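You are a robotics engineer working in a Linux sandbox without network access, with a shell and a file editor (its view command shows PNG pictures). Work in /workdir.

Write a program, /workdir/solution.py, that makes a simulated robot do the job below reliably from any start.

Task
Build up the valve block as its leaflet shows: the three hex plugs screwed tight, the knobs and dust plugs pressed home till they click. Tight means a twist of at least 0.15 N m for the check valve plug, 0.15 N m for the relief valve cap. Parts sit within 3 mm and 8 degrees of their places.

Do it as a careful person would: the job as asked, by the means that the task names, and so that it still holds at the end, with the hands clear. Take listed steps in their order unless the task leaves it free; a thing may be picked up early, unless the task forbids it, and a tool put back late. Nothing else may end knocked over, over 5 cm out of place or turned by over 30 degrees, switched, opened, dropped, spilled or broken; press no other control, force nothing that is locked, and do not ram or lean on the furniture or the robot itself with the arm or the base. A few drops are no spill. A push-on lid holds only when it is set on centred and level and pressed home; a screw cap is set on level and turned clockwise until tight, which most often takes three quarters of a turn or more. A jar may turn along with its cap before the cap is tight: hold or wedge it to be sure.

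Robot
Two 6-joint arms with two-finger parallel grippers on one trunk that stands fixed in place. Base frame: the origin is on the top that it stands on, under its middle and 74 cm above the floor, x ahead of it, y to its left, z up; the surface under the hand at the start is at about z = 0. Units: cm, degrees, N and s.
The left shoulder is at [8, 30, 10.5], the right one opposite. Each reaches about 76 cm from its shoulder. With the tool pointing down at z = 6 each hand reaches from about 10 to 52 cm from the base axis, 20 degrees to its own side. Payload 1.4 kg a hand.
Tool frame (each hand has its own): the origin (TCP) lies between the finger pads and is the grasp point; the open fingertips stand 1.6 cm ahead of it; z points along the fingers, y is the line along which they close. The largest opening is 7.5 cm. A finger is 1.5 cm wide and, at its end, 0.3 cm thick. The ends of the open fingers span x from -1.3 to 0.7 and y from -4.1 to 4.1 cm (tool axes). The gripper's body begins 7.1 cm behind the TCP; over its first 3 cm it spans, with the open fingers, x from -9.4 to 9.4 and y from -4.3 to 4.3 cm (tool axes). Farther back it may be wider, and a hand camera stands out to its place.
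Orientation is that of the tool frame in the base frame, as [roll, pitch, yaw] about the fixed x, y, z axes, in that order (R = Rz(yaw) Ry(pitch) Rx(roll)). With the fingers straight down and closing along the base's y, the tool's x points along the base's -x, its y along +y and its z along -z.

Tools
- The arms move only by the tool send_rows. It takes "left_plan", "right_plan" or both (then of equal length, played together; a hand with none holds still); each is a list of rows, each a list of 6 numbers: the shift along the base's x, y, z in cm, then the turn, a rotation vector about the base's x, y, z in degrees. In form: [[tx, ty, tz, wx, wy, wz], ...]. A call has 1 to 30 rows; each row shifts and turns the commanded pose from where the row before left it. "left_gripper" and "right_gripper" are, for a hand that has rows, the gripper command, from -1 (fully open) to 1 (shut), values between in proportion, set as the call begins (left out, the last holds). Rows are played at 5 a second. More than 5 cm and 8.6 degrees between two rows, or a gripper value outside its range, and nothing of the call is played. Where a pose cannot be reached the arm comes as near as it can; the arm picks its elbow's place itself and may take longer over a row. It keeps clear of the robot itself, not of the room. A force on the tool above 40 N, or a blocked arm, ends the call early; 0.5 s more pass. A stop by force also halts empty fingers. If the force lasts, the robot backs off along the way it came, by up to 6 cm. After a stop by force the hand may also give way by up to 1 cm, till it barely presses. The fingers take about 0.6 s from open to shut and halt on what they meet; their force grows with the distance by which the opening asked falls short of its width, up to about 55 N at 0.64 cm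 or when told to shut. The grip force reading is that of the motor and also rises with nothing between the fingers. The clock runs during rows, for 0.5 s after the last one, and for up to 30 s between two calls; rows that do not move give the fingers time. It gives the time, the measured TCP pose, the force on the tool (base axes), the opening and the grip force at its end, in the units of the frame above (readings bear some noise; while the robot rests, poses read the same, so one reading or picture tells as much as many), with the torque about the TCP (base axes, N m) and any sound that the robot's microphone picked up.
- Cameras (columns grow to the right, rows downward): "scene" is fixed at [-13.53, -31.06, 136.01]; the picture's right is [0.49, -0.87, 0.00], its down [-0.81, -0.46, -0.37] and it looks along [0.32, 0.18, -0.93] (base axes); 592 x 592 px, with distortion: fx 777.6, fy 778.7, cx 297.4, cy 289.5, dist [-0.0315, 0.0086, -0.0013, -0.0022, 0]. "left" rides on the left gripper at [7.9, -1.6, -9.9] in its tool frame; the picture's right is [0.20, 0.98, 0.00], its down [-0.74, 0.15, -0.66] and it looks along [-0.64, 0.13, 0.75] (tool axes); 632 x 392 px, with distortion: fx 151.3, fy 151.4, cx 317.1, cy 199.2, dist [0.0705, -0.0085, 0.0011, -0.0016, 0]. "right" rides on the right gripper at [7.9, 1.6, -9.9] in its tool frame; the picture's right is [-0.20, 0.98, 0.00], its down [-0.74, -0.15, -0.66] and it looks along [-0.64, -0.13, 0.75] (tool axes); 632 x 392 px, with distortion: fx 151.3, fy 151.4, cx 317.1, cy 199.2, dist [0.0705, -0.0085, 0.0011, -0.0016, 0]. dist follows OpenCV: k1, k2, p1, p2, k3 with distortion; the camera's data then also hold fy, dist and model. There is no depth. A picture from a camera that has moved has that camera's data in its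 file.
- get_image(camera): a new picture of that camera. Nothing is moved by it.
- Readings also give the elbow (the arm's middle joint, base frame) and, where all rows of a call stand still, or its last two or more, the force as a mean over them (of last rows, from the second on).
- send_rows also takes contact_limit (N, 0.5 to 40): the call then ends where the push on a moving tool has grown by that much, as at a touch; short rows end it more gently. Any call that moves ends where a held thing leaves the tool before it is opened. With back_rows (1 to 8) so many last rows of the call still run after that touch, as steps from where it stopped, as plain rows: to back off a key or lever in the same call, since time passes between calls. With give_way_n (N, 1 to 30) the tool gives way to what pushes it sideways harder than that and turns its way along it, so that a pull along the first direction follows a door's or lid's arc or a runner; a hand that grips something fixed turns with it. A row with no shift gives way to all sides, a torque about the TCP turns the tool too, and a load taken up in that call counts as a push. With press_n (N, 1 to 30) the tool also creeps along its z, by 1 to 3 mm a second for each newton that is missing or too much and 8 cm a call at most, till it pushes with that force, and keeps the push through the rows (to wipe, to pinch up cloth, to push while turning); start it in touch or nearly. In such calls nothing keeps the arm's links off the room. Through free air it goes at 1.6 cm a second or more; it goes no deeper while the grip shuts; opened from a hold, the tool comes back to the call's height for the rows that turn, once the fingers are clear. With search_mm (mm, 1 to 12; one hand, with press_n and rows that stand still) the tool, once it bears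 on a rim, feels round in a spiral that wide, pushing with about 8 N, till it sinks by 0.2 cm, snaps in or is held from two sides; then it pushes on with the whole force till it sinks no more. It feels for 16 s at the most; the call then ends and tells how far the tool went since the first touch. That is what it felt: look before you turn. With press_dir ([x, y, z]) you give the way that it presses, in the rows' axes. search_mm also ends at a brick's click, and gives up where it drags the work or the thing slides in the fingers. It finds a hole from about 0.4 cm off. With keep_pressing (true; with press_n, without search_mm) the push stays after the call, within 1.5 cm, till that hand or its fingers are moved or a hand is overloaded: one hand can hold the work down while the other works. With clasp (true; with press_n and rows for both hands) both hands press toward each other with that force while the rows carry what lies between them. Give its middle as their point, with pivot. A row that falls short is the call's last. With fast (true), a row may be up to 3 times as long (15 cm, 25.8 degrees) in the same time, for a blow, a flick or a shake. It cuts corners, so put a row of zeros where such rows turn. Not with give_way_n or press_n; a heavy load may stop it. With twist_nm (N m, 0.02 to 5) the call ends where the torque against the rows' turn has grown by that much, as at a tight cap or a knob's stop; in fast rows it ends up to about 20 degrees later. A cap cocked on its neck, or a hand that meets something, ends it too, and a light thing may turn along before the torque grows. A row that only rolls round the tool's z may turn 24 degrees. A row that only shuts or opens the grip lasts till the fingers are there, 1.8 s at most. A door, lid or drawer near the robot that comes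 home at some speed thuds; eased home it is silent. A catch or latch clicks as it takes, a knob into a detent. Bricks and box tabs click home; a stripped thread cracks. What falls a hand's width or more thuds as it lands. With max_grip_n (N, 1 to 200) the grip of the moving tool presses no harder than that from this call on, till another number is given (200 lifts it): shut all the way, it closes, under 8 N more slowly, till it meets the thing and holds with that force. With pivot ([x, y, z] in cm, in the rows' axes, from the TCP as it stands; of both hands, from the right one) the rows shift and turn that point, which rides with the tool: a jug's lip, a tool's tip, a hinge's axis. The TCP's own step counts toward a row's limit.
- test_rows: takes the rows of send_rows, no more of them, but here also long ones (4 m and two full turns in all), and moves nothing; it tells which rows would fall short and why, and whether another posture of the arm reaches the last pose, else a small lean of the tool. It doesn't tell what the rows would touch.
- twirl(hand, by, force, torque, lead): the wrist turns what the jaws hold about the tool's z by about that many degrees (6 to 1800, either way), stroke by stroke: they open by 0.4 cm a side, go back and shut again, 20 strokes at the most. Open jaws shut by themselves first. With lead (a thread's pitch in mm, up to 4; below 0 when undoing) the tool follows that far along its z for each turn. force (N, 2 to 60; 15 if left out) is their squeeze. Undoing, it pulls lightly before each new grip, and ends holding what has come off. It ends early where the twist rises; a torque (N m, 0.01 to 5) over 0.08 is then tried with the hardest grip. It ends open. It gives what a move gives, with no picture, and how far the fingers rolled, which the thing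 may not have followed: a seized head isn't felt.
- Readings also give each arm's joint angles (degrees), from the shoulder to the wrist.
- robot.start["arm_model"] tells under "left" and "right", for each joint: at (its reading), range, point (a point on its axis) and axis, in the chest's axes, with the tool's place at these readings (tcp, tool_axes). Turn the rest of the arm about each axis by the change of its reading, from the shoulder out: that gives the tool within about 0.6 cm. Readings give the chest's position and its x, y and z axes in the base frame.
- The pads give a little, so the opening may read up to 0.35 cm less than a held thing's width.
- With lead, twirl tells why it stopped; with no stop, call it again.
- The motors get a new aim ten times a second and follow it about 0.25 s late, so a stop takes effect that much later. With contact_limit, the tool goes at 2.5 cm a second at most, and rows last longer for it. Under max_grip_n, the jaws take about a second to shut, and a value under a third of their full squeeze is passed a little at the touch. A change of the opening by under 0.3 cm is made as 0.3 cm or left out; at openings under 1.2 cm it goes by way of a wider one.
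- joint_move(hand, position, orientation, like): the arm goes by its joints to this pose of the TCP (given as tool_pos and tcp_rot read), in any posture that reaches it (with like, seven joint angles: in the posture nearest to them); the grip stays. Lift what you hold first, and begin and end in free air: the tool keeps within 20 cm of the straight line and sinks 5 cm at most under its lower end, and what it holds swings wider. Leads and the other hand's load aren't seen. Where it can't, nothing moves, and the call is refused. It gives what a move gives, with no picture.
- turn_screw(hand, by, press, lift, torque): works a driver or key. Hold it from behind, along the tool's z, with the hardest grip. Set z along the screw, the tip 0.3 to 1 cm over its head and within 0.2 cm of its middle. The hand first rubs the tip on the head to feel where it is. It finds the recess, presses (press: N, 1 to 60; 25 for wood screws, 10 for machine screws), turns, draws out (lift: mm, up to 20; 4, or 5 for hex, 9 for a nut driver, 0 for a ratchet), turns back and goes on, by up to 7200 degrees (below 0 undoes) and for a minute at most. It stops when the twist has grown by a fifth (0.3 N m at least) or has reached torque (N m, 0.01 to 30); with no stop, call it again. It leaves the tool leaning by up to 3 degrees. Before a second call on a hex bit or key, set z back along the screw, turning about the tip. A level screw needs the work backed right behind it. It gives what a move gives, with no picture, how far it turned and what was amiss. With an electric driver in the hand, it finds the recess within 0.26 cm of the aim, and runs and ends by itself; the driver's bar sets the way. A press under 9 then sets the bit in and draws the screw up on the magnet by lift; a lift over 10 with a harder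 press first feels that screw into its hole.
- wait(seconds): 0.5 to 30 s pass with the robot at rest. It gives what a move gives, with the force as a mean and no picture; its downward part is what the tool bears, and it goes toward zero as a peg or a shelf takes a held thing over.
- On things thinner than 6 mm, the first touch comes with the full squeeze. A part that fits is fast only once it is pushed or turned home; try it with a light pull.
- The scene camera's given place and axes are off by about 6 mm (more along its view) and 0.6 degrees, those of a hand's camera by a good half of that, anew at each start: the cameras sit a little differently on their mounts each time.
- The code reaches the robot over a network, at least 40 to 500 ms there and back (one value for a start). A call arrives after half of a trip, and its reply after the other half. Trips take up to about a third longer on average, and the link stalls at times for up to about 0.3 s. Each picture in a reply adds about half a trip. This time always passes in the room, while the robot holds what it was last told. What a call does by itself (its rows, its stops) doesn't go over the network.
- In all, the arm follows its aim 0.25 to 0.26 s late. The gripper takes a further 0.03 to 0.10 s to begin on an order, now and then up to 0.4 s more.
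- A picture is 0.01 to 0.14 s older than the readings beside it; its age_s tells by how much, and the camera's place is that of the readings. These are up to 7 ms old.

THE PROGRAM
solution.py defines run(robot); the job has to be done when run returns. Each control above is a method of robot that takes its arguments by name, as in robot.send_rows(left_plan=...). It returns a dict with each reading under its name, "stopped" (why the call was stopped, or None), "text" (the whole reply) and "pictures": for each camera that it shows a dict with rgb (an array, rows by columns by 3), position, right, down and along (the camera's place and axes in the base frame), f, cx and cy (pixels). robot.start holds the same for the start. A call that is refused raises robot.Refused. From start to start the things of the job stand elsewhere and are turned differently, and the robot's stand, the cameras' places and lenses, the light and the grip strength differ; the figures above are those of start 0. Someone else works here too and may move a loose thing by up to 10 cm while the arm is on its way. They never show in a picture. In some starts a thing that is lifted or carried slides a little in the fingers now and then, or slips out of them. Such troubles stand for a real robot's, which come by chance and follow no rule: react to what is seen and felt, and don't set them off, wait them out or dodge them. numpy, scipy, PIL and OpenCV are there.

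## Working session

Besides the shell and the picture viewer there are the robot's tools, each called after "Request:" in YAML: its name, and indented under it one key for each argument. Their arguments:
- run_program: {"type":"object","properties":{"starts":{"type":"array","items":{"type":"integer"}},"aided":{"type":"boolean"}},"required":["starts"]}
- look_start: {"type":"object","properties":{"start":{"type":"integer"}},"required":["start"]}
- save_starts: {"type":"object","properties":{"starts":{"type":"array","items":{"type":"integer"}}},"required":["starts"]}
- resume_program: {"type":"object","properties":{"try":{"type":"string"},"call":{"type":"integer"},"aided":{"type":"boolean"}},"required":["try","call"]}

Start 0 reads:
time: 0.0
left_tool_pos: [39.78, 29.44, 11.72]
left_tcp_rot: [-179.3, -0.1, -179.7]
left_wrist_force: [0.3, 0.2, 0.4]
left_torque: [-0.01, -0.02, 0.02]
left_width: 7.49
left_grasp_force: 0.1
left_joint angles: [0.5, 24.7, 0.0, 76.2, 79.2, 89.3, 0.8]
left_elbow: [19.01, 29.91, 34.51]
right_tool_pos: [39.77, -29.47, 12.47]
right_tcp_rot: [179.2, -0.7, -179.1]
right_wrist_force: [-0.8, 0.6, -0.5]
right_torque: [-0.04, 0.01, -0.01]
right_width: 7.49
right_grasp_force: 0.1
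right_joint angles: [0.6, 25.4, 0.0, 73.6, 81.7, 89.2, -0.3]
right_elbow: [19.32, -29.91, 34.29]
chest position: [0.02, -0.01, 10.49]
chest axes: [[1.0, 0.0, 0.0], [0.0, 1.0, 0.0], [0.0, 0.0, 1.0]]
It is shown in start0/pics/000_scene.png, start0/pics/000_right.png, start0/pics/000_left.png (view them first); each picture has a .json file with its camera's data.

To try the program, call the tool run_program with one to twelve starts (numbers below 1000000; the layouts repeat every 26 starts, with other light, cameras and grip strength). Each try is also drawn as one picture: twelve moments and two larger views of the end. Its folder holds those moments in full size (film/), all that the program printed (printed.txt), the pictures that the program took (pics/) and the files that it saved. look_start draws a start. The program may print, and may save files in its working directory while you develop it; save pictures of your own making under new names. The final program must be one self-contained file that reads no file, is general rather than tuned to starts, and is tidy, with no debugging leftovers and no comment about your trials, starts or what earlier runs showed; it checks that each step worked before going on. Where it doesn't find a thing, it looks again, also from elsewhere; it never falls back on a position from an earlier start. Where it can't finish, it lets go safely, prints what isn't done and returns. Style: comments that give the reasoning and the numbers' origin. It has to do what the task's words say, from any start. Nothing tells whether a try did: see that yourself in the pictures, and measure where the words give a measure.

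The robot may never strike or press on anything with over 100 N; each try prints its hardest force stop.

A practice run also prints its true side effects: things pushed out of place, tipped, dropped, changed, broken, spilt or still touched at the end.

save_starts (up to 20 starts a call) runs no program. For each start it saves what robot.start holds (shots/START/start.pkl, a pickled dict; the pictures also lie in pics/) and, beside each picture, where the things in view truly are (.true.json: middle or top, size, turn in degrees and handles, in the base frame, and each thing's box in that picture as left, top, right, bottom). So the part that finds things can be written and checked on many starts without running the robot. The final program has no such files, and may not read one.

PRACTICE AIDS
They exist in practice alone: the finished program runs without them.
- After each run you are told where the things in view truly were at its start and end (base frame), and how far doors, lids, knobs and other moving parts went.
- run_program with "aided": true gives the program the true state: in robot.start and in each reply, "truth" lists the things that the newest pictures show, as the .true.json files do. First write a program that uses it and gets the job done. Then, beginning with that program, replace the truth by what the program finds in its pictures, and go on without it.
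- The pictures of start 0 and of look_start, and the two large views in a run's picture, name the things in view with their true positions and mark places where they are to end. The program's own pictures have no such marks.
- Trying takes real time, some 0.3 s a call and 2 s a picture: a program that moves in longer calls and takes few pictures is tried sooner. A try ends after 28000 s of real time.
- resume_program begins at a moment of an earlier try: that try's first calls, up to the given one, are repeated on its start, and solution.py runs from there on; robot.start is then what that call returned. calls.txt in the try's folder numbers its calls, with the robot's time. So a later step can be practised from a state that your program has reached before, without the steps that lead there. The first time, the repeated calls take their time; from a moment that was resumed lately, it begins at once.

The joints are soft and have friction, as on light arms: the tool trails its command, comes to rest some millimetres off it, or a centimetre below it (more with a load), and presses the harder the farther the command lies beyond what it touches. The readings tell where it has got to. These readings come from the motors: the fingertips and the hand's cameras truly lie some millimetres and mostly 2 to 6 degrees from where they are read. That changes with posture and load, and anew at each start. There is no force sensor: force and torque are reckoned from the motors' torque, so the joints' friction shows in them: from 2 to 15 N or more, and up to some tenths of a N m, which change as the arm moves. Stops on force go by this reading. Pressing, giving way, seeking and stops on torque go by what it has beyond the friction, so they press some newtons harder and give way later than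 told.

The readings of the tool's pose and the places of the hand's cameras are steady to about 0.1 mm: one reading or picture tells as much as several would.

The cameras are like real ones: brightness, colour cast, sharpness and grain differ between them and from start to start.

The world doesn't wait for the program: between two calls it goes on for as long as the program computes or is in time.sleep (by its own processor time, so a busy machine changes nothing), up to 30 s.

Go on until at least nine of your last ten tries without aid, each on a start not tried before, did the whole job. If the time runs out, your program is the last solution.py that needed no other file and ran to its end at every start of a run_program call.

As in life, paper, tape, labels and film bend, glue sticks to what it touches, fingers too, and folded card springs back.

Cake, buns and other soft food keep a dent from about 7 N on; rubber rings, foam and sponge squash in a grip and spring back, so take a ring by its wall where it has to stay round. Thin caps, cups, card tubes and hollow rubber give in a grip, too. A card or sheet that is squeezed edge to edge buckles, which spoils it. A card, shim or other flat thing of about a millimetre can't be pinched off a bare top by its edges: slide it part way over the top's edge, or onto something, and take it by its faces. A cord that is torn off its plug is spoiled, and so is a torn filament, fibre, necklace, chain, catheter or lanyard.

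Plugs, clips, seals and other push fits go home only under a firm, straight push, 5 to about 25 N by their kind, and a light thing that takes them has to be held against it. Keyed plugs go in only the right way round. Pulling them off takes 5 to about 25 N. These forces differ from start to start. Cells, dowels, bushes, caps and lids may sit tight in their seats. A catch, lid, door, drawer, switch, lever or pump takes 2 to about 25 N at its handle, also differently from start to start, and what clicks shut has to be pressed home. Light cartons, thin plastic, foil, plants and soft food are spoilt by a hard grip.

```bash
cd /workdir && ls -laR . | head -50 && cat start0/pics/*.json; nproc; python3 -c "import cv2, scipy, numpy; print(cv2.__version__, scipy.__version__, numpy.__version__)"; python3 --version; pip list 2>/dev/null
```

```text
.:
total 16
drwxr-xr-x  4 agent agent 4096 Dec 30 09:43 .
drwxr-xr-x 22 root  root  4096 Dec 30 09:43 ..
drwxr-xr-x  2 agent agent 4096 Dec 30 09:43 pics
drwxr-xr-x  3 agent agent 4096 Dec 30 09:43 start0

./pics:
total 8
drwxr-xr-x 2 agent agent 4096 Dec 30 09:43 .
drwxr-xr-x 4 agent agent 4096 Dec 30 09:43 ..

./start0:
total 12
drwxr-xr-x 3 agent agent 4096 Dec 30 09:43 .
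drwxr-xr-x 4 agent agent 4096 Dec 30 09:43 ..
drwxr-xr-x 2 agent agent 4096 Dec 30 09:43 pics

./start0/pics:
total 1252
drwxr-xr-x 2 agent agent   4096 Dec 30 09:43 .
drwxr-xr-x 3 agent agent   4096 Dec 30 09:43 ..
-rw-r--r-- 1 agent agent    275 Jan  1  1970 000_left.json
-rw-r--r-- 1 agent agent 356023 Jan  1  1970 000_left.png
-rw-r--r-- 1 agent agent    275 Jan  1  1970 000_right.json
-rw-r--r-- 1 agent agent 337978 Jan  1  1970 000_right.png
-rw-r--r-- 1 agent agent    277 Jan  1  1970 000_scene.json
-rw-r--r-- 1 agent agent 561665 Jan  1  1970 000_scene.png
{"position": [31.83, 27.82, 21.68], "right": [-0.2094, 0.9778, -0.0118], "down": [0.7396, 0.1663, 0.6522], "along": [0.6397, 0.1278, -0.7579], "f": 151.3, "cx": 317.1, "cy": 199.2, "fy": 151.4, "dist": [0.0705, -0.0085, 0.0011, -0.0016, 0], "model": "radial", "age_s": 0.027}{"position": [31.99, -27.99, 22.48], "right": [0.1872, 0.9822, 0.0112], "down": [0.7493, -0.1501, 0.645], "along": [0.6353, -0.1123, -0.7641], "f": 151.3, "cx": 317.1, "cy": 199.2, "fy": 151.4, "dist": [0.0705, -0.0085, 0.0011, -0.0016, 0], "model": "radial", "age_s": 0.019}{"position": [-13.53, -31.06, 136.01], "right": [0.4908, -0.8713, 0.0], "down": [-0.8086, -0.4555, -0.3725], "along": [0.3246, 0.1828, -0.928], "f": 777.6, "cx": 297.4, "cy": 289.5, "fy": 778.7, "dist": [-0.0315, 0.0086, -0.0013, -0.0022, 0], "model": "radial", "age_s": 0.029}2
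4.12.0 1.16.1 2.3.5
Python 3.13.15
```

View /workdir/start0/pics/000_scene.png

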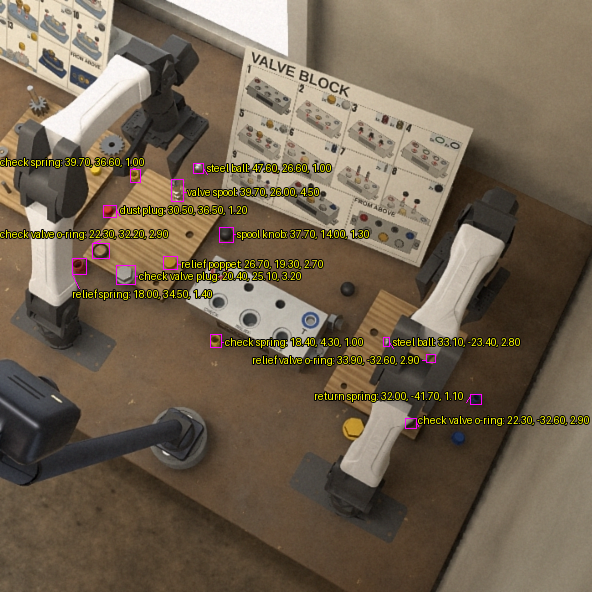

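View /workdir/start0/pics/000_right.png

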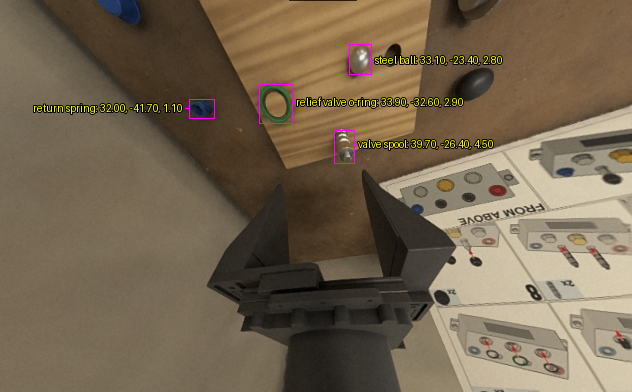

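View /workdir/start0/pics/000_left.png

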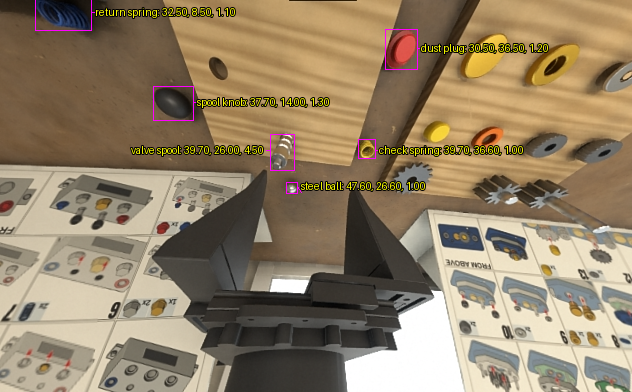

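Request:
save_starts:
  starts: [0,1,2,3,4,5,6,7,8,9,10,11,12]

```text
shots/0: start.pkl, pics/000_scene.true.json, pics/000_right.true.json, pics/000_left.true.json
shots/1: start.pkl, pics/000_scene.true.json, pics/000_right.true.json, pics/000_left.true.json
shots/2: start.pkl, pics/000_scene.true.json, pics/000_right.true.json, pics/000_left.true.json
shots/3: start.pkl, pics/000_scene.true.json, pics/000_right.true.json, pics/000_left.true.json
shots/4: start.pkl, pics/000_scene.true.json, pics/000_right.true.json, pics/000_left.true.json
shots/5: start.pkl, pics/000_scene.true.json, pics/000_right.true.json, pics/000_left.true.json
shots/6: start.pkl, pics/000_scene.true.json, pics/000_right.true.json, pics/000_left.true.json
shots/7: start.pkl, pics/000_scene.true.json, pics/000_right.true.json, pics/000_left.true.json
shots/8: start.pkl, pics/000_scene.true.json, pics/000_right.true.json, pics/000_left.true.json
shots/9: start.pkl, pics/000_scene.true.json, pics/000_right.true.json, pics/000_left.true.json
shots/10: start.pkl, pics/000_scene.true.json, pics/000_right.true.json, pics/000_left.true.json
shots/11: start.pkl, pics/000_scene.true.json, pics/000_right.true.json, pics/000_left.true.json
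shots/12: start.pkl, pics/000_scene.true.json, pics/000_right.true.json, pics/000_left.true.json
```

Request:
look_start:
  start: 1

```text
time: 0.0
left_tool_pos: [39.85, 29.48, 11.36]
left_tcp_rot: [-179.5, -0.2, -179.7]
left_wrist_force: [-0.4, 0.3, -0.2]
left_torque: [-0.01, 0.02, -0.02]
left_width: 7.5
left_grasp_force: 0.1
left_joint angles: [0.5, 24.9, 0.0, 76.8, 78.5, 89.5, 0.8]
left_elbow: [19.1, 29.91, 34.52]
right_tool_pos: [39.76, -29.47, 12.54]
right_tcp_rot: [179.4, -0.5, 179.7]
right_wrist_force: [-0.9, 0.0, 0.1]
right_torque: [0.0, 0.03, 0.01]
right_width: 7.5
right_grasp_force: 0.0
right_joint angles: [0.5, 25.2, 0.0, 73.7, 81.6, 89.4, 0.8]
right_elbow: [19.29, -29.9, 34.39]
chest position: [0.0, 0.0, 10.49]
chest axes: [[1.0, 0.0, 0.0], [0.0, 1.0, 0.0], [0.0, 0.0, 1.0]]
pictures: runs/002_start1/pics/000_scene.png, runs/002_start1/pics/000_right.png, runs/002_start1/pics/000_left.png
```

Request:
save_starts:
  starts: [13,14,15,16,17,18,19,20,21,22,23,24,25]

```text
shots/13: start.pkl, pics/000_scene.true.json, pics/000_right.true.json, pics/000_left.true.json
shots/14: start.pkl, pics/000_scene.true.json, pics/000_right.true.json, pics/000_left.true.json
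shots/15: start.pkl, pics/000_scene.true.json, pics/000_right.true.json, pics/000_left.true.json
shots/16: start.pkl, pics/000_scene.true.json, pics/000_right.true.json, pics/000_left.true.json
shots/17: start.pkl, pics/000_scene.true.json, pics/000_right.true.json, pics/000_left.true.json
shots/18: start.pkl, pics/000_scene.true.json, pics/000_right.true.json, pics/000_left.true.json
shots/19: start.pkl, pics/000_scene.true.json, pics/000_right.true.json, pics/000_left.true.json
shots/20: start.pkl, pics/000_scene.true.json, pics/000_right.true.json, pics/000_left.true.json
shots/21: start.pkl, pics/000_scene.true.json, pics/000_right.true.json, pics/000_left.true.json
shots/22: start.pkl, pics/000_scene.true.json, pics/000_right.true.json, pics/000_left.true.json
shots/23: start.pkl, pics/000_scene.true.json, pics/000_right.true.json, pics/000_left.true.json
shots/24: start.pkl, pics/000_scene.true.json, pics/000_right.true.json, pics/000_left.true.json
shots/25: start.pkl, pics/000_scene.true.json, pics/000_right.true.json, pics/000_left.true.json
```

```bash
cd /workdir && ls shots/0 shots/0/pics && cat shots/0/pics/000_scene.true.json; python3 -c "
import pickle
d=pickle.load(open('shots/0/start.pkl','rb'))
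for k,v in d.items():
    if k!='pictures': print(k,':',v)
for k,v in d['pictures'].items():
    print(k,{a:b for a,b in v.items() if a!='rgb'})
"
```

```text
shots/0:
pics
start.pkl

shots/0/pics:
000_left.json
000_left.png
000_left.true.json
000_right.json
000_right.png
000_right.true.json
000_scene.json
000_scene.png
000_scene.true.json
{"time_s": 0.0, "things": [{"name": "steel ball", "centre": [47.6, 26.6, 1.0], "size": [1.9, 1.9, 1.9], "yaw": 126.0, "tilt": 0, "foot_top_z": [0.0, 1.9], "box": [193, 163, 203, 173]}, {"name": "check spring", "centre": [39.7, 36.6, 1.0], "size": [1.8, 1.7, 2.0], "yaw": -165.0, "tilt": 0, "foot_top_z": [0.0, 2.0], "box": [130, 169, 140, 182]}, {"name": "check valve o-ring", "centre": [22.3, 32.2, 2.9], "size": [3.3, 3.3, 0.6], "yaw": -90.0, "tilt": 0, "foot_top_z": [2.6, 3.2], "box": [92, 243, 109, 258]}, {"name": "return spring", "centre": [32.5, 8.5, 1.1], "size": [1.4, 1.4, 2.2], "yaw": 88.0, "tilt": 0, "foot_top_z": [0.0, 2.2]}, {"name": "valve spool", "centre": [39.7, 26.0, 4.5], "size": [1.6, 1.6, 7.7], "yaw": -90.0, "tilt": 0, "foot_top_z": [0.6, 8.3], "box": [171, 179, 183, 201]}, {"name": "steel ball", "centre": [33.1, -23.4, 2.8], "size": [1.9, 1.9, 1.9], "yaw": 1.0, "tilt": 0, "foot_top_z": [1.8, 3.7], "box": [383, 337, 389, 346]}, {"name": "check spring", "centre": [18.4, 4.3, 1.0], "size": [1.8, 1.7, 2.0], "yaw": 58.0, "tilt": 0, "foot_top_z": [0.0, 2.0], "box": [210, 334, 221, 347]}, {"name": "check valve o-ring", "centre": [22.3, -32.6, 2.9], "size": [3.3, 3.3, 0.6], "yaw": -90.0, "tilt": 0, "foot_top_z": [2.6, 3.2], "box": [405, 418, 416, 428]}, {"name": "return spring", "centre": [32.0, -41.7, 1.1], "size": [1.4, 1.4, 2.2], "yaw": 22.0, "tilt": 0, "foot_top_z": [0.0, 2.2], "box": [470, 394, 481, 404]}, {"name": "valve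 spool", "centre": [39.7, -26.4, 4.5], "size": [1.6, 1.6, 7.7], "yaw": -90.0, "tilt": 0, "foot_top_z": [0.6, 8.3]}, {"name": "relief poppet", "centre": [26.7, 19.3, 2.7], "size": [2.3, 2.3, 1.8], "yaw": -86.0, "tilt": 0, "foot_top_z": [1.8, 3.6], "box": [163, 256, 177, 269]}, {"name": "relief spring", "centre": [18.0, 34.5, 1.4], "size": [2.2, 2.1, 2.7], "yaw": -23.0, "tilt": 0, "foot_top_z": [0.0, 2.7], "box": [72, 258, 86, 274]}, {"name": "relief valve o-ring", "centre": [33.9, -32.6, 2.9], "size": [3.7, 3.7, 0.6], "yaw": -90.0, "tilt": 0, "foot_top_z": [2.6, 3.2], "box": [426, 354, 435, 362]}, {"name": "check valve plug", "centre": [20.4, 25.1, 3.2], "size": [3.6, 3.5, 2.7], "yaw": -30.0, "tilt": 0, "foot_top_z": [1.8, 4.5], "box": [116, 265, 135, 284]}, {"name": "spool knob", "centre": [37.7, 14.0, 1.3], "size": [2.8, 2.8, 2.5], "yaw": -94.0, "tilt": 0, "foot_top_z": [0.0, 2.5], "box": [219, 227, 233, 242]}, {"name": "dust plug", "centre": [30.5, 36.5, 1.2], "size": [2.4, 2.3, 2.3], "yaw": -164.0, "tilt": 0, "foot_top_z": [0.0, 2.3], "box": [103, 205, 116, 217]}]}stopped : None
text : time: 0.0
left_tool_pos: [39.78, 29.44, 11.72]
left_tcp_rot: [-179.3, -0.1, -179.7]
left_wrist_force: [0.3, 0.2, 0.4]
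left_torque: [-0.01, -0.02, 0.02]
left_width: 7.49
left_grasp_force: 0.1
left_joint angles: [0.5, 24.7, 0.0, 76.2, 79.2, 89.3, 0.8]
left_elbow: [19.01, 29.91, 34.51]
right_tool_pos: [39.77, -29.47, 12.47]
right_tcp_rot: [179.2, -0.7, -179.1]
right_wrist_force: [-0.8, 0.6, -0.5]
right_torque: [-0.04, 0.01, -0.01]
right_width: 7.49
right_grasp_force: 0.1
right_joint angles: [0.6, 25.4, 0.0, 73.6, 81.7, 89.2, -0.3]
right_elbow: [19.32, -29.91, 34.29]
chest position: [0.02, -0.01, 10.49]
chest axes: [[1.0, 0.0, 0.0], [0.0, 1.0, 0.0], [0.0, 0.0, 1.0]]
time : 0.0
left_tool_pos : [39.78, 29.44, 11.72]
left_tcp_rot : [-179.3, -0.1, -179.7]
left_wrist_force : [0.3, 0.2, 0.4]
left_torque : [-0.01, -0.02, 0.02]
left_width : 7.49
left_grasp_force : 0.1
left_joint angles : [0.5, 24.7, 0.0, 76.2, 79.2, 89.3, 0.8]
left_elbow : [19.01, 29.91, 34.51]
right_tool_pos : [39.77, -29.47, 12.47]
right_tcp_rot : [179.2, -0.7, -179.1]
right_wrist_force : [-0.8, 0.6, -0.5]
right_torque : [-0.04, 0.01, -0.01]
right_width : 7.49
right_grasp_force : 0.1
right_joint angles : [0.6, 25.4, 0.0, 73.6, 81.7, 89.2, -0.3]
right_elbow : [19.32, -29.91, 34.29]
chest position : [0.02, -0.01, 10.49]
chest axes : [[1.0, 0.0, 0.0], [0.0, 1.0, 0.0], [0.0, 0.0, 1.0]]
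arm_model : {'left': {'at': [0.48, 24.74, 0.0, 76.18, 79.22, 89.26, 0.83], 'range': [[-148.0, 173.0], [-88.0, 118.0], [0.0, 0.0], [2.0, 175.0], [-88.0, 88.0], [2.0, 178.0], [-118.0, 118.0]], 'point': [[6.0, 30.0, -4.09], [8.0, 29.98, 0.0], [8.0, 29.98, 0.0], [19.05, 29.89, 23.98], [44.24, 29.68, 25.23], [48.17, 29.65, 17.82], [44.21, 29.63, 14.3]], 'axis': [[0.0, 0.0, -1.0], [0.0084, 1.0, 0.0], [0.0, 0.0, 0.0], [0.0084, 1.0, 0.0], [0.0084, 1.0, 0.0], [1.0, -0.0084, -0.0023], [0.0024, 0.0129, 0.9999]], 'slides': [False, False, False, False, False, False, False], 'tcp': [39.78, 29.44, 1.22], 'tool_axes': [[-1.0, -0.006, 0.0025], [-0.0061, 0.9999, -0.0129], [-0.0024, -0.0129, -0.9999]]}, 'right': {'at': [0.58, 25.42, 0.0, 73.58, 81.69, 89.22, -0.34], 'range': [[-148.0, 173.0], [-88.0, 118.0], [0.0, 0.0], [2.0, 175.0], [-88.0, 88.0], [2.0, 178.0], [-118.0, 118.0]], 'point': [[6.0, -30.0, -4.09], [8.0, -29.98, 0.0], [8.0, -29.98, 0.0], [19.33, -29.86, 23.85], [44.47, -29.61, 25.94], [48.33, -29.57, 18.5], [44.33, -29.57, 15.01]], 'axis': [[0.0, 0.0, 1.0], [-0.0101, 1.0, 0.0], [0.0, 0.0, 0.0], [-0.0101, 1.0, 0.0], [-0.0101, 1.0, 0.0], [-0.9999, -0.0101, 0.0121], [-0.0122, 0.0135, -0.9998]], 'slides': [False, False, False, False, False, False, False], 'tcp': [39.77, -29.46, 1.97], 'tool_axes': [[-0.9998, -0.016, 0.012], [-0.0158, 0.9998, 0.0137], [-0.0122, 0.0135, -0.9998]]}}
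scene {'position': array([-13.53, -31.06, 136.01]), 'right': array([ 0.4908, -0.8713,  0.    ]), 'down': array([-0.8086, -0.4555, -0.3725]), 'along': array([ 0.3246,  0.1828, -0.928 ]), 'f': 777.6, 'cx': 297.4, 'cy': 289.5, 'fy': 778.7, 'dist': array([-0.0315,  0.0086, -0.0013, -0.0022,  0.    ]), 'model': 'radial', 'age_s': 0.029}
right {'position': array([ 31.99, -27.99,  22.48]), 'right': array([0.1872, 0.9822, 0.0112]), 'down': array([ 0.7493, -0.1501,  0.645 ]), 'along': array([ 0.6353, -0.1123, -0.7641]), 'f': 151.3, 'cx': 317.1, 'cy': 199.2, 'fy': 151.4, 'dist': array([ 0.0705, -0.0085,  0.0011, -0.0016,  0.    ]), 'model': 'radial', 'age_s': 0.019}
left {'position': array([31.83, 27.82, 21.68]), 'right': array([-0.2094,  0.9778, -0.0118]), 'down': array([0.7396, 0.1663, 0.6522]), 'along': array([ 0.6397,  0.1278, -0.7579]), 'f': 151.3, 'cx': 317.1, 'cy': 199.2, 'fy': 151.4, 'dist': array([ 0.0705, -0.0085,  0.0011, -0.0016,  0.    ]), 'model': 'radial', 'age_s': 0.027}
```

View /workdir/runs/002_start1/pics/000_scene.png

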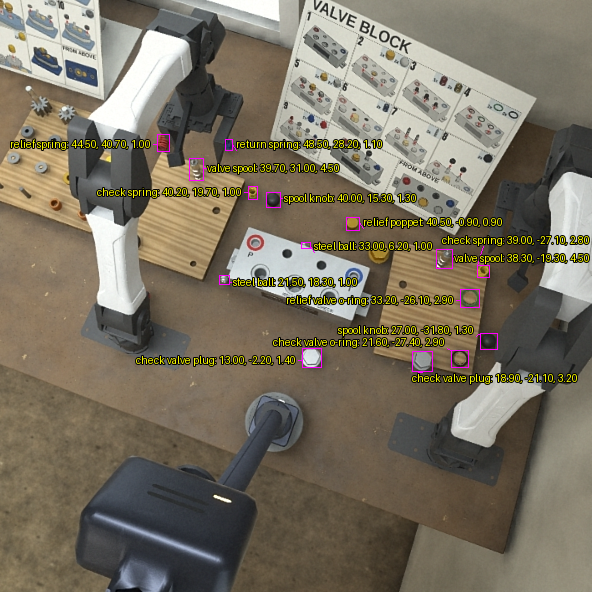

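```bash
cd /workdir && cat > tools_truth.py <<'E'
import json,sys
for s in map(int,sys.argv[1:]):
    seen={}
    for c in ['scene','left','right']:
        d=json.load(open(f'shots/{s}/pics/000_{c}.true.json'))
        for t in d['things']:
            key=(t['name'],tuple(t.get('centre',t.get('top',[]))))
            seen.setdefault(key,t)
    print('start',s,len(seen), [k for k in d.keys()])
    for k,t in sorted(seen.items()):
        print('  ',{a:b for a,b in t.items() if a!='box'})
E
python3 tools_truth.py 0 1 2
```

```text
start 0 16 ['time_s', 'things']
   {'name': 'check spring', 'centre': [18.4, 4.3, 1.0], 'size': [1.8, 1.7, 2.0], 'yaw': 58.0, 'tilt': 0, 'foot_top_z': [0.0, 2.0]}
   {'name': 'check spring', 'centre': [39.7, 36.6, 1.0], 'size': [1.8, 1.7, 2.0], 'yaw': -165.0, 'tilt': 0, 'foot_top_z': [0.0, 2.0]}
   {'name': 'check valve o-ring', 'centre': [22.3, -32.6, 2.9], 'size': [3.3, 3.3, 0.6], 'yaw': -90.0, 'tilt': 0, 'foot_top_z': [2.6, 3.2]}
   {'name': 'check valve o-ring', 'centre': [22.3, 32.2, 2.9], 'size': [3.3, 3.3, 0.6], 'yaw': -90.0, 'tilt': 0, 'foot_top_z': [2.6, 3.2]}
   {'name': 'check valve plug', 'centre': [20.4, 25.1, 3.2], 'size': [3.6, 3.5, 2.7], 'yaw': -30.0, 'tilt': 0, 'foot_top_z': [1.8, 4.5]}
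   {'name': 'dust plug', 'centre': [30.5, 36.5, 1.2], 'size': [2.4, 2.3, 2.3], 'yaw': -164.0, 'tilt': 0, 'foot_top_z': [0.0, 2.3]}
   {'name': 'relief poppet', 'centre': [26.7, 19.3, 2.7], 'size': [2.3, 2.3, 1.8], 'yaw': -86.0, 'tilt': 0, 'foot_top_z': [1.8, 3.6]}
   {'name': 'relief spring', 'centre': [18.0, 34.5, 1.4], 'size': [2.2, 2.1, 2.7], 'yaw': -23.0, 'tilt': 0, 'foot_top_z': [0.0, 2.7]}
   {'name': 'relief valve o-ring', 'centre': [33.9, -32.6, 2.9], 'size': [3.7, 3.7, 0.6], 'yaw': -90.0, 'tilt': 0, 'foot_top_z': [2.6, 3.2]}
   {'name': 'return spring', 'centre': [32.0, -41.7, 1.1], 'size': [1.4, 1.4, 2.2], 'yaw': 22.0, 'tilt': 0, 'foot_top_z': [0.0, 2.2]}
   {'name': 'return spring', 'centre': [32.5, 8.5, 1.1], 'size': [1.4, 1.4, 2.2], 'yaw': 88.0, 'tilt': 0, 'foot_top_z': [0.0, 2.2]}
   {'name': 'spool knob', 'centre': [37.7, 14.0, 1.3], 'size': [2.8, 2.8, 2.5], 'yaw': -94.0, 'tilt': 0, 'foot_top_z': [0.0, 2.5]}
   {'name': 'steel ball', 'centre': [33.1, -23.4, 2.8], 'size': [1.9, 1.9, 1.9], 'yaw': 1.0, 'tilt': 0, 'foot_top_z': [1.8, 3.7]}
   {'name': 'steel ball', 'centre': [47.6, 26.6, 1.0], 'size': [1.9, 1.9, 1.9], 'yaw': 126.0, 'tilt': 0, 'foot_top_z': [0.0, 1.9]}
   {'name': 'valve spool', 'centre': [39.7, -26.4, 4.5], 'size': [1.6, 1.6, 7.7], 'yaw': -90.0, 'tilt': 0, 'foot_top_z': [0.6, 8.3]}
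   {'name': 'valve spool', 'centre': [39.7, 26.0, 4.5], 'size': [1.6, 1.6, 7.7], 'yaw': -90.0, 'tilt': 0, 'foot_top_z': [0.6, 8.3]}
start 1 16 ['time_s', 'things']
   {'name': 'check spring', 'centre': [39.0, -27.1, 2.8], 'size': [1.8, 1.7, 2.0], 'yaw': 141.0, 'tilt': 0, 'foot_top_z': [1.8, 3.8]}
   {'name': 'check spring', 'centre': [40.2, 19.7, 1.0], 'size': [1.8, 1.7, 2.0], 'yaw': -162.0, 'tilt': 0, 'foot_top_z': [0.0, 2.0]}
   {'name': 'check valve o-ring', 'centre': [21.6, -27.4, 2.9], 'size': [3.3, 3.3, 0.6], 'yaw': -84.0, 'tilt': 0, 'foot_top_z': [2.6, 3.2]}
   {'name': 'check valve plug', 'centre': [13.0, -2.2, 1.4], 'size': [3.6, 3.5, 2.7], 'yaw': -8.0, 'tilt': 0, 'foot_top_z': [0.0, 2.7]}
   {'name': 'check valve plug', 'centre': [18.9, -21.1, 3.2], 'size': [3.6, 3.5, 2.7], 'yaw': 63.0, 'tilt': 0, 'foot_top_z': [1.8, 4.5]}
   {'name': 'dust plug', 'centre': [30.6, -38.3, 1.2], 'size': [2.4, 2.3, 2.3], 'yaw': -98.0, 'tilt': 0, 'foot_top_z': [0.0, 2.3]}
   {'name': 'relief poppet', 'centre': [40.5, -0.9, 0.9], 'size': [2.3, 2.3, 1.8], 'yaw': -11.0, 'tilt': 0, 'foot_top_z': [0.0, 1.8]}
   {'name': 'relief spring', 'centre': [44.5, 40.7, 1.0], 'size': [2.2, 2.1, 2.7], 'yaw': -85.0, 'tilt': 90, 'foot_top_z': [-0.3, 2.4]}
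   {'name': 'relief valve o-ring', 'centre': [33.2, -26.1, 2.9], 'size': [3.7, 3.7, 0.6], 'yaw': -84.0, 'tilt': 0, 'foot_top_z': [2.6, 3.2]}
   {'name': 'return spring', 'centre': [48.5, 28.2, 1.1], 'size': [1.4, 1.4, 2.2], 'yaw': -3.0, 'tilt': 0, 'foot_top_z': [0.0, 2.2]}
   {'name': 'spool knob', 'centre': [27.0, -31.8, 1.3], 'size': [2.8, 2.8, 2.5], 'yaw': 61.0, 'tilt': 0, 'foot_top_z': [0.0, 2.5]}
   {'name': 'spool knob', 'centre': [40.0, 15.3, 1.3], 'size': [2.8, 2.8, 2.5], 'yaw': -89.0, 'tilt': 0, 'foot_top_z': [0.0, 2.5]}
   {'name': 'steel ball', 'centre': [21.5, 18.3, 1.0], 'size': [1.9, 1.9, 1.9], 'yaw': -49.0, 'tilt': 0, 'foot_top_z': [0.0, 1.9]}
   {'name': 'steel ball', 'centre': [33.0, 6.2, 1.0], 'size': [1.9, 1.9, 1.9], 'yaw': -57.0, 'tilt': 0, 'foot_top_z': [0.0, 1.9]}
   {'name': 'valve spool', 'centre': [38.3, -19.3, 4.5], 'size': [1.6, 1.6, 7.7], 'yaw': -84.0, 'tilt': 0, 'foot_top_z': [0.6, 8.3]}
   {'name': 'valve spool', 'centre': [39.7, 31.0, 4.5], 'size': [1.6, 1.6, 7.7], 'yaw': -90.0, 'tilt': 0, 'foot_top_z': [0.6, 8.3]}
start 2 16 ['time_s', 'things']
   {'name': 'check spring', 'centre': [34.9, 9.2, 1.0], 'size': [1.8, 1.7, 2.0], 'yaw': 122.0, 'tilt': 0, 'foot_top_z': [0.0, 2.0]}
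   {'name': 'check spring', 'centre': [40.4, -36.7, 2.8], 'size': [1.8, 1.7, 2.0], 'yaw': -136.0, 'tilt': 0, 'foot_top_z': [1.8, 3.8]}
   {'name': 'check valve o-ring', 'centre': [21.7, 27.5, 2.9], 'size': [3.3, 3.3, 0.6], 'yaw': -89.0, 'tilt': 0, 'foot_top_z': [2.6, 3.2]}
   {'name': 'check valve o-ring', 'centre': [22.3, -37.6, 2.9], 'size': [3.3, 3.3, 0.6], 'yaw': -90.0, 'tilt': 0, 'foot_top_z': [2.6, 3.2]}
   {'name': 'check valve plug', 'centre': [12.4, 13.4, 1.4], 'size': [3.6, 3.5, 2.7], 'yaw': -30.0, 'tilt': 0, 'foot_top_z': [0.0, 2.7]}
   {'name': 'dust plug', 'centre': [16.8, 1.9, 1.2], 'size': [2.4, 2.3, 2.3], 'yaw': -179.0, 'tilt': 0, 'foot_top_z': [0.0, 2.3]}
   {'name': 'relief poppet', 'centre': [41.2, 6.7, 0.9], 'size': [2.3, 2.3, 1.8], 'yaw': -168.0, 'tilt': 0, 'foot_top_z': [0.0, 1.8]}
   {'name': 'relief spring', 'centre': [46.0, 23.4, 1.4], 'size': [2.2, 2.1, 2.7], 'yaw': -88.0, 'tilt': 0, 'foot_top_z': [0.0, 2.7]}
   {'name': 'relief valve o-ring', 'centre': [33.9, -37.6, 2.9], 'size': [3.7, 3.7, 0.6], 'yaw': -90.0, 'tilt': 0, 'foot_top_z': [2.6, 3.2]}
   {'name': 'return spring', 'centre': [18.5, 34.5, 1.1], 'size': [1.4, 1.4, 2.2], 'yaw': 127.0, 'tilt': 0, 'foot_top_z': [0.0, 2.2]}
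   {'name': 'return spring', 'centre': [34.4, 1.6, 1.1], 'size': [1.4, 1.4, 2.2], 'yaw': 64.0, 'tilt': 0, 'foot_top_z': [0.0, 2.2]}
   {'name': 'spool knob', 'centre': [35.1, 31.9, 1.3], 'size': [2.8, 2.8, 2.5], 'yaw': -13.0, 'tilt': 0, 'foot_top_z': [0.0, 2.5]}
   {'name': 'steel ball', 'centre': [12.7, -1.1, 1.0], 'size': [1.9, 1.9, 1.9], 'yaw': 154.0, 'tilt': 0, 'foot_top_z': [0.0, 1.9]}
   {'name': 'steel ball', 'centre': [20.6, -20.4, 1.0], 'size': [1.9, 1.9, 1.9], 'yaw': 38.0, 'tilt': 0, 'foot_top_z': [0.0, 1.9]}
   {'name': 'valve spool', 'centre': [39.2, 21.5, 4.5], 'size': [1.6, 1.6, 7.7], 'yaw': -89.0, 'tilt': 0, 'foot_top_z': [0.6, 8.3]}
   {'name': 'valve spool', 'centre': [39.7, -31.4, 4.5], 'size': [1.6, 1.6, 7.7], 'yaw': -90.0, 'tilt': 0, 'foot_top_z': [0.6, 8.3]}
```

```bash
cd /workdir && mkdir -p v && python3 -c "
import cv2,numpy as np,pickle
for k in range(3):
    ims=[]
    for s in range(k*9,min(26,k*9+9)):
        d=pickle.load(open(f'shots/{s}/start.pkl','rb'))
        im=d['pictures']['scene']['rgb'][:,:,::-1].copy()
        print(s,im.shape,d['pictures']['scene']['position'],d['pictures']['scene']['f'],d['pictures']['left']['rgb'].shape,d['pictures']['left']['f'],d['pictures']['left']['dist'],d['left_tool_pos'],d['right_tool_pos'])
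        im=cv2.resize(im,(592,592))
        cv2.putText(im,str(s),(5,25),0,1,(0,255,255),2)
        ims.append(im)
    while len(ims)<9: ims.append(ims[0]*0)
    cv2.imwrite(f'v/m{k}.png',np.vstack([np.hstack(ims[i*3:i*3+3]) for i in range(3)]))
"
```

```text
0 (592, 592, 3) [-13.53 -31.06 136.01] 777.6 (392, 632, 3) 151.3 [ 0.0705 -0.0085  0.0011 -0.0016  0.    ] [39.78, 29.44, 11.72] [39.77, -29.47, 12.47]
1 (592, 592, 3) [ -4.69  -6.5  105.64] 583.0 (392, 632, 3) 151.3 [ 0.0705 -0.0085  0.0011 -0.0016  0.    ] [39.85, 29.48, 11.36] [39.76, -29.47, 12.54]
2 (592, 592, 3) [-10.78  51.48  89.39] 630.4 (392, 632, 3) 151.3 [ 0.0705 -0.0085  0.0011 -0.0016  0.    ] [39.68, 29.36, 11.76] [39.75, -29.44, 12.49]
3 (592, 592, 3) [-25.92  69.42 101.34] 777.6 (392, 632, 3) 151.3 [ 0.0705 -0.0085  0.0011 -0.0016  0.    ] [39.66, 29.39, 11.74] [39.82, -29.43, 12.43]
4 (592, 592, 3) [-26.99 -29.74 143.84] 690.7 (392, 632, 3) 151.3 [ 0.0705 -0.0085  0.0011 -0.0016  0.    ] [39.76, 29.41, 11.68] [39.72, -29.44, 12.47]
5 (592, 592, 3) [-13.44  -5.63 100.05] 606.3 (392, 632, 3) 151.3 [ 0.0705 -0.0085  0.0011 -0.0016  0.    ] [39.79, 29.39, 10.76] [39.8, -29.43, 12.51]
6 (592, 592, 3) [ -9.3   -0.55 101.36] 581.3 (392, 632, 3) 151.3 [ 0.0705 -0.0085  0.0011 -0.0016  0.    ] [39.72, 29.44, 11.62] [39.76, -29.42, 12.44]
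7 (592, 592, 3) [ -3.91  -7.48 102.99] 658.6 (392, 632, 3) 151.3 [ 0.0705 -0.0085  0.0011 -0.0016  0.    ] [39.69, 29.44, 11.78] [39.8, -29.49, 12.5]
8 (592, 592, 3) [ -1.25  13.82 102.93] 544.9 (392, 632, 3) 151.3 [ 0.0705 -0.0085  0.0011 -0.0016  0.    ] [39.68, 29.36, 11.72] [39.75, -29.44, 12.5]
9 (592, 592, 3) [-11.67 -24.56 134.93] 734.9 (392, 632, 3) 151.3 [ 0.0705 -0.0085  0.0011 -0.0016  0.    ] [39.72, 29.37, 11.68] [39.75, -29.44, 12.48]
10 (592, 592, 3) [ -4.96  12.79 104.22] 513.3 (392, 632, 3) 151.3 [ 0.0705 -0.0085  0.0011 -0.0016  0.    ] [39.74, 29.46, 11.88] [39.74, -29.43, 12.5]
11 (592, 592, 3) [-12.28 -42.58 137.18] 776.9 (392, 632, 3) 151.3 [ 0.0705 -0.0085  0.0011 -0.0016  0.    ] [39.72, 29.45, 11.72] [39.79, -29.49, 12.46]
12 (592, 592, 3) [ 8.07 44.21 95.13] 613.1 (392, 632, 3) 151.3 [ 0.0705 -0.0085  0.0011 -0.0016  0.    ] [39.73, 29.39, 11.79] [39.79, -29.43, 12.49]
13 (592, 592, 3) [-14.06  43.14  81.74] 717.5 (392, 632, 3) 151.3 [ 0.0705 -0.0085  0.0011 -0.0016  0.    ] [39.65, 29.44, 11.65] [39.84, -29.47, 12.41]
14 (592, 592, 3) [ -2.94  -2.87 106.68] 485.0 (392, 632, 3) 151.3 [ 0.0705 -0.0085  0.0011 -0.0016  0.    ] [39.76, 29.4, 11.56] [39.61, -29.46, 12.7]
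15 (592, 592, 3) [  7.88  17.46 105.5 ] 446.5 (392, 632, 3) 151.3 [ 0.0705 -0.0085  0.0011 -0.0016  0.    ] [39.77, 29.45, 11.76] [39.77, -29.37, 12.5]
16 (592, 592, 3) [  4.84   3.29 107.43] 530.8 (392, 632, 3) 151.3 [ 0.0705 -0.0085  0.0011 -0.0016  0.    ] [39.72, 29.37, 11.78] [39.73, -29.4, 12.46]
17 (592, 592, 3) [18.06 82.48 39.84] 677.4 (392, 632, 3) 151.3 [ 0.0705 -0.0085  0.0011 -0.0016  0.    ] [39.83, 29.38, 10.66] [39.87, -29.45, 12.63]
18 (592, 592, 3) [-25.42  66.7  116.43] 777.6 (392, 632, 3) 151.3 [ 0.0705 -0.0085  0.0011 -0.0016  0.    ] [39.76, 29.38, 11.74] [39.8, -29.49, 12.5]
19 (592, 592, 3) [-17.64  39.02  92.54] 605.7 (392, 632, 3) 151.3 [ 0.0705 -0.0085  0.0011 -0.0016  0.    ] [39.8, 29.42, 11.4] [39.75, -29.47, 12.65]
20 (592, 592, 3) [-22.08  94.56 139.64] 777.6 (392, 632, 3) 151.3 [ 0.0705 -0.0085  0.0011 -0.0016  0.    ] [39.79, 29.34, 12.02] [39.8, -29.39, 12.6]
21 (592, 592, 3) [-27.79  66.36  39.68] 510.2 (392, 632, 3) 151.3 [ 0.0705 -0.0085  0.0011 -0.0016  0.    ] [39.76, 29.36, 11.73] [39.72, -29.45, 12.52]
22 (592, 592, 3) [  1.69 -34.66 109.61] 651.0 (392, 632, 3) 151.3 [ 0.0705 -0.0085  0.0011 -0.0016  0.    ] [39.72, 29.41, 11.7] [39.79, -29.42, 12.47]
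23 (592, 592, 3) [  1.04  20.61 103.18] 575.8 (392, 632, 3) 151.3 [ 0.0705 -0.0085  0.0011 -0.0016  0.    ] [39.8, 29.29, 11.71] [39.81, -29.48, 12.48]
24 (592, 592, 3) [  7.69 -41.87 104.15] 563.6 (392, 632, 3) 151.3 [ 0.0705 -0.0085  0.0011 -0.0016  0.    ] [39.84, 29.39, 11.8] [39.71, -29.42, 12.53]
25 (592, 592, 3) [ -7.94   2.69 100.37] 485.0 (392, 632, 3) 151.3 [ 0.0705 -0.0085  0.0011 -0.0016  0.    ] [39.72, 29.46, 11.75] [39.75, -29.42, 12.49]
```

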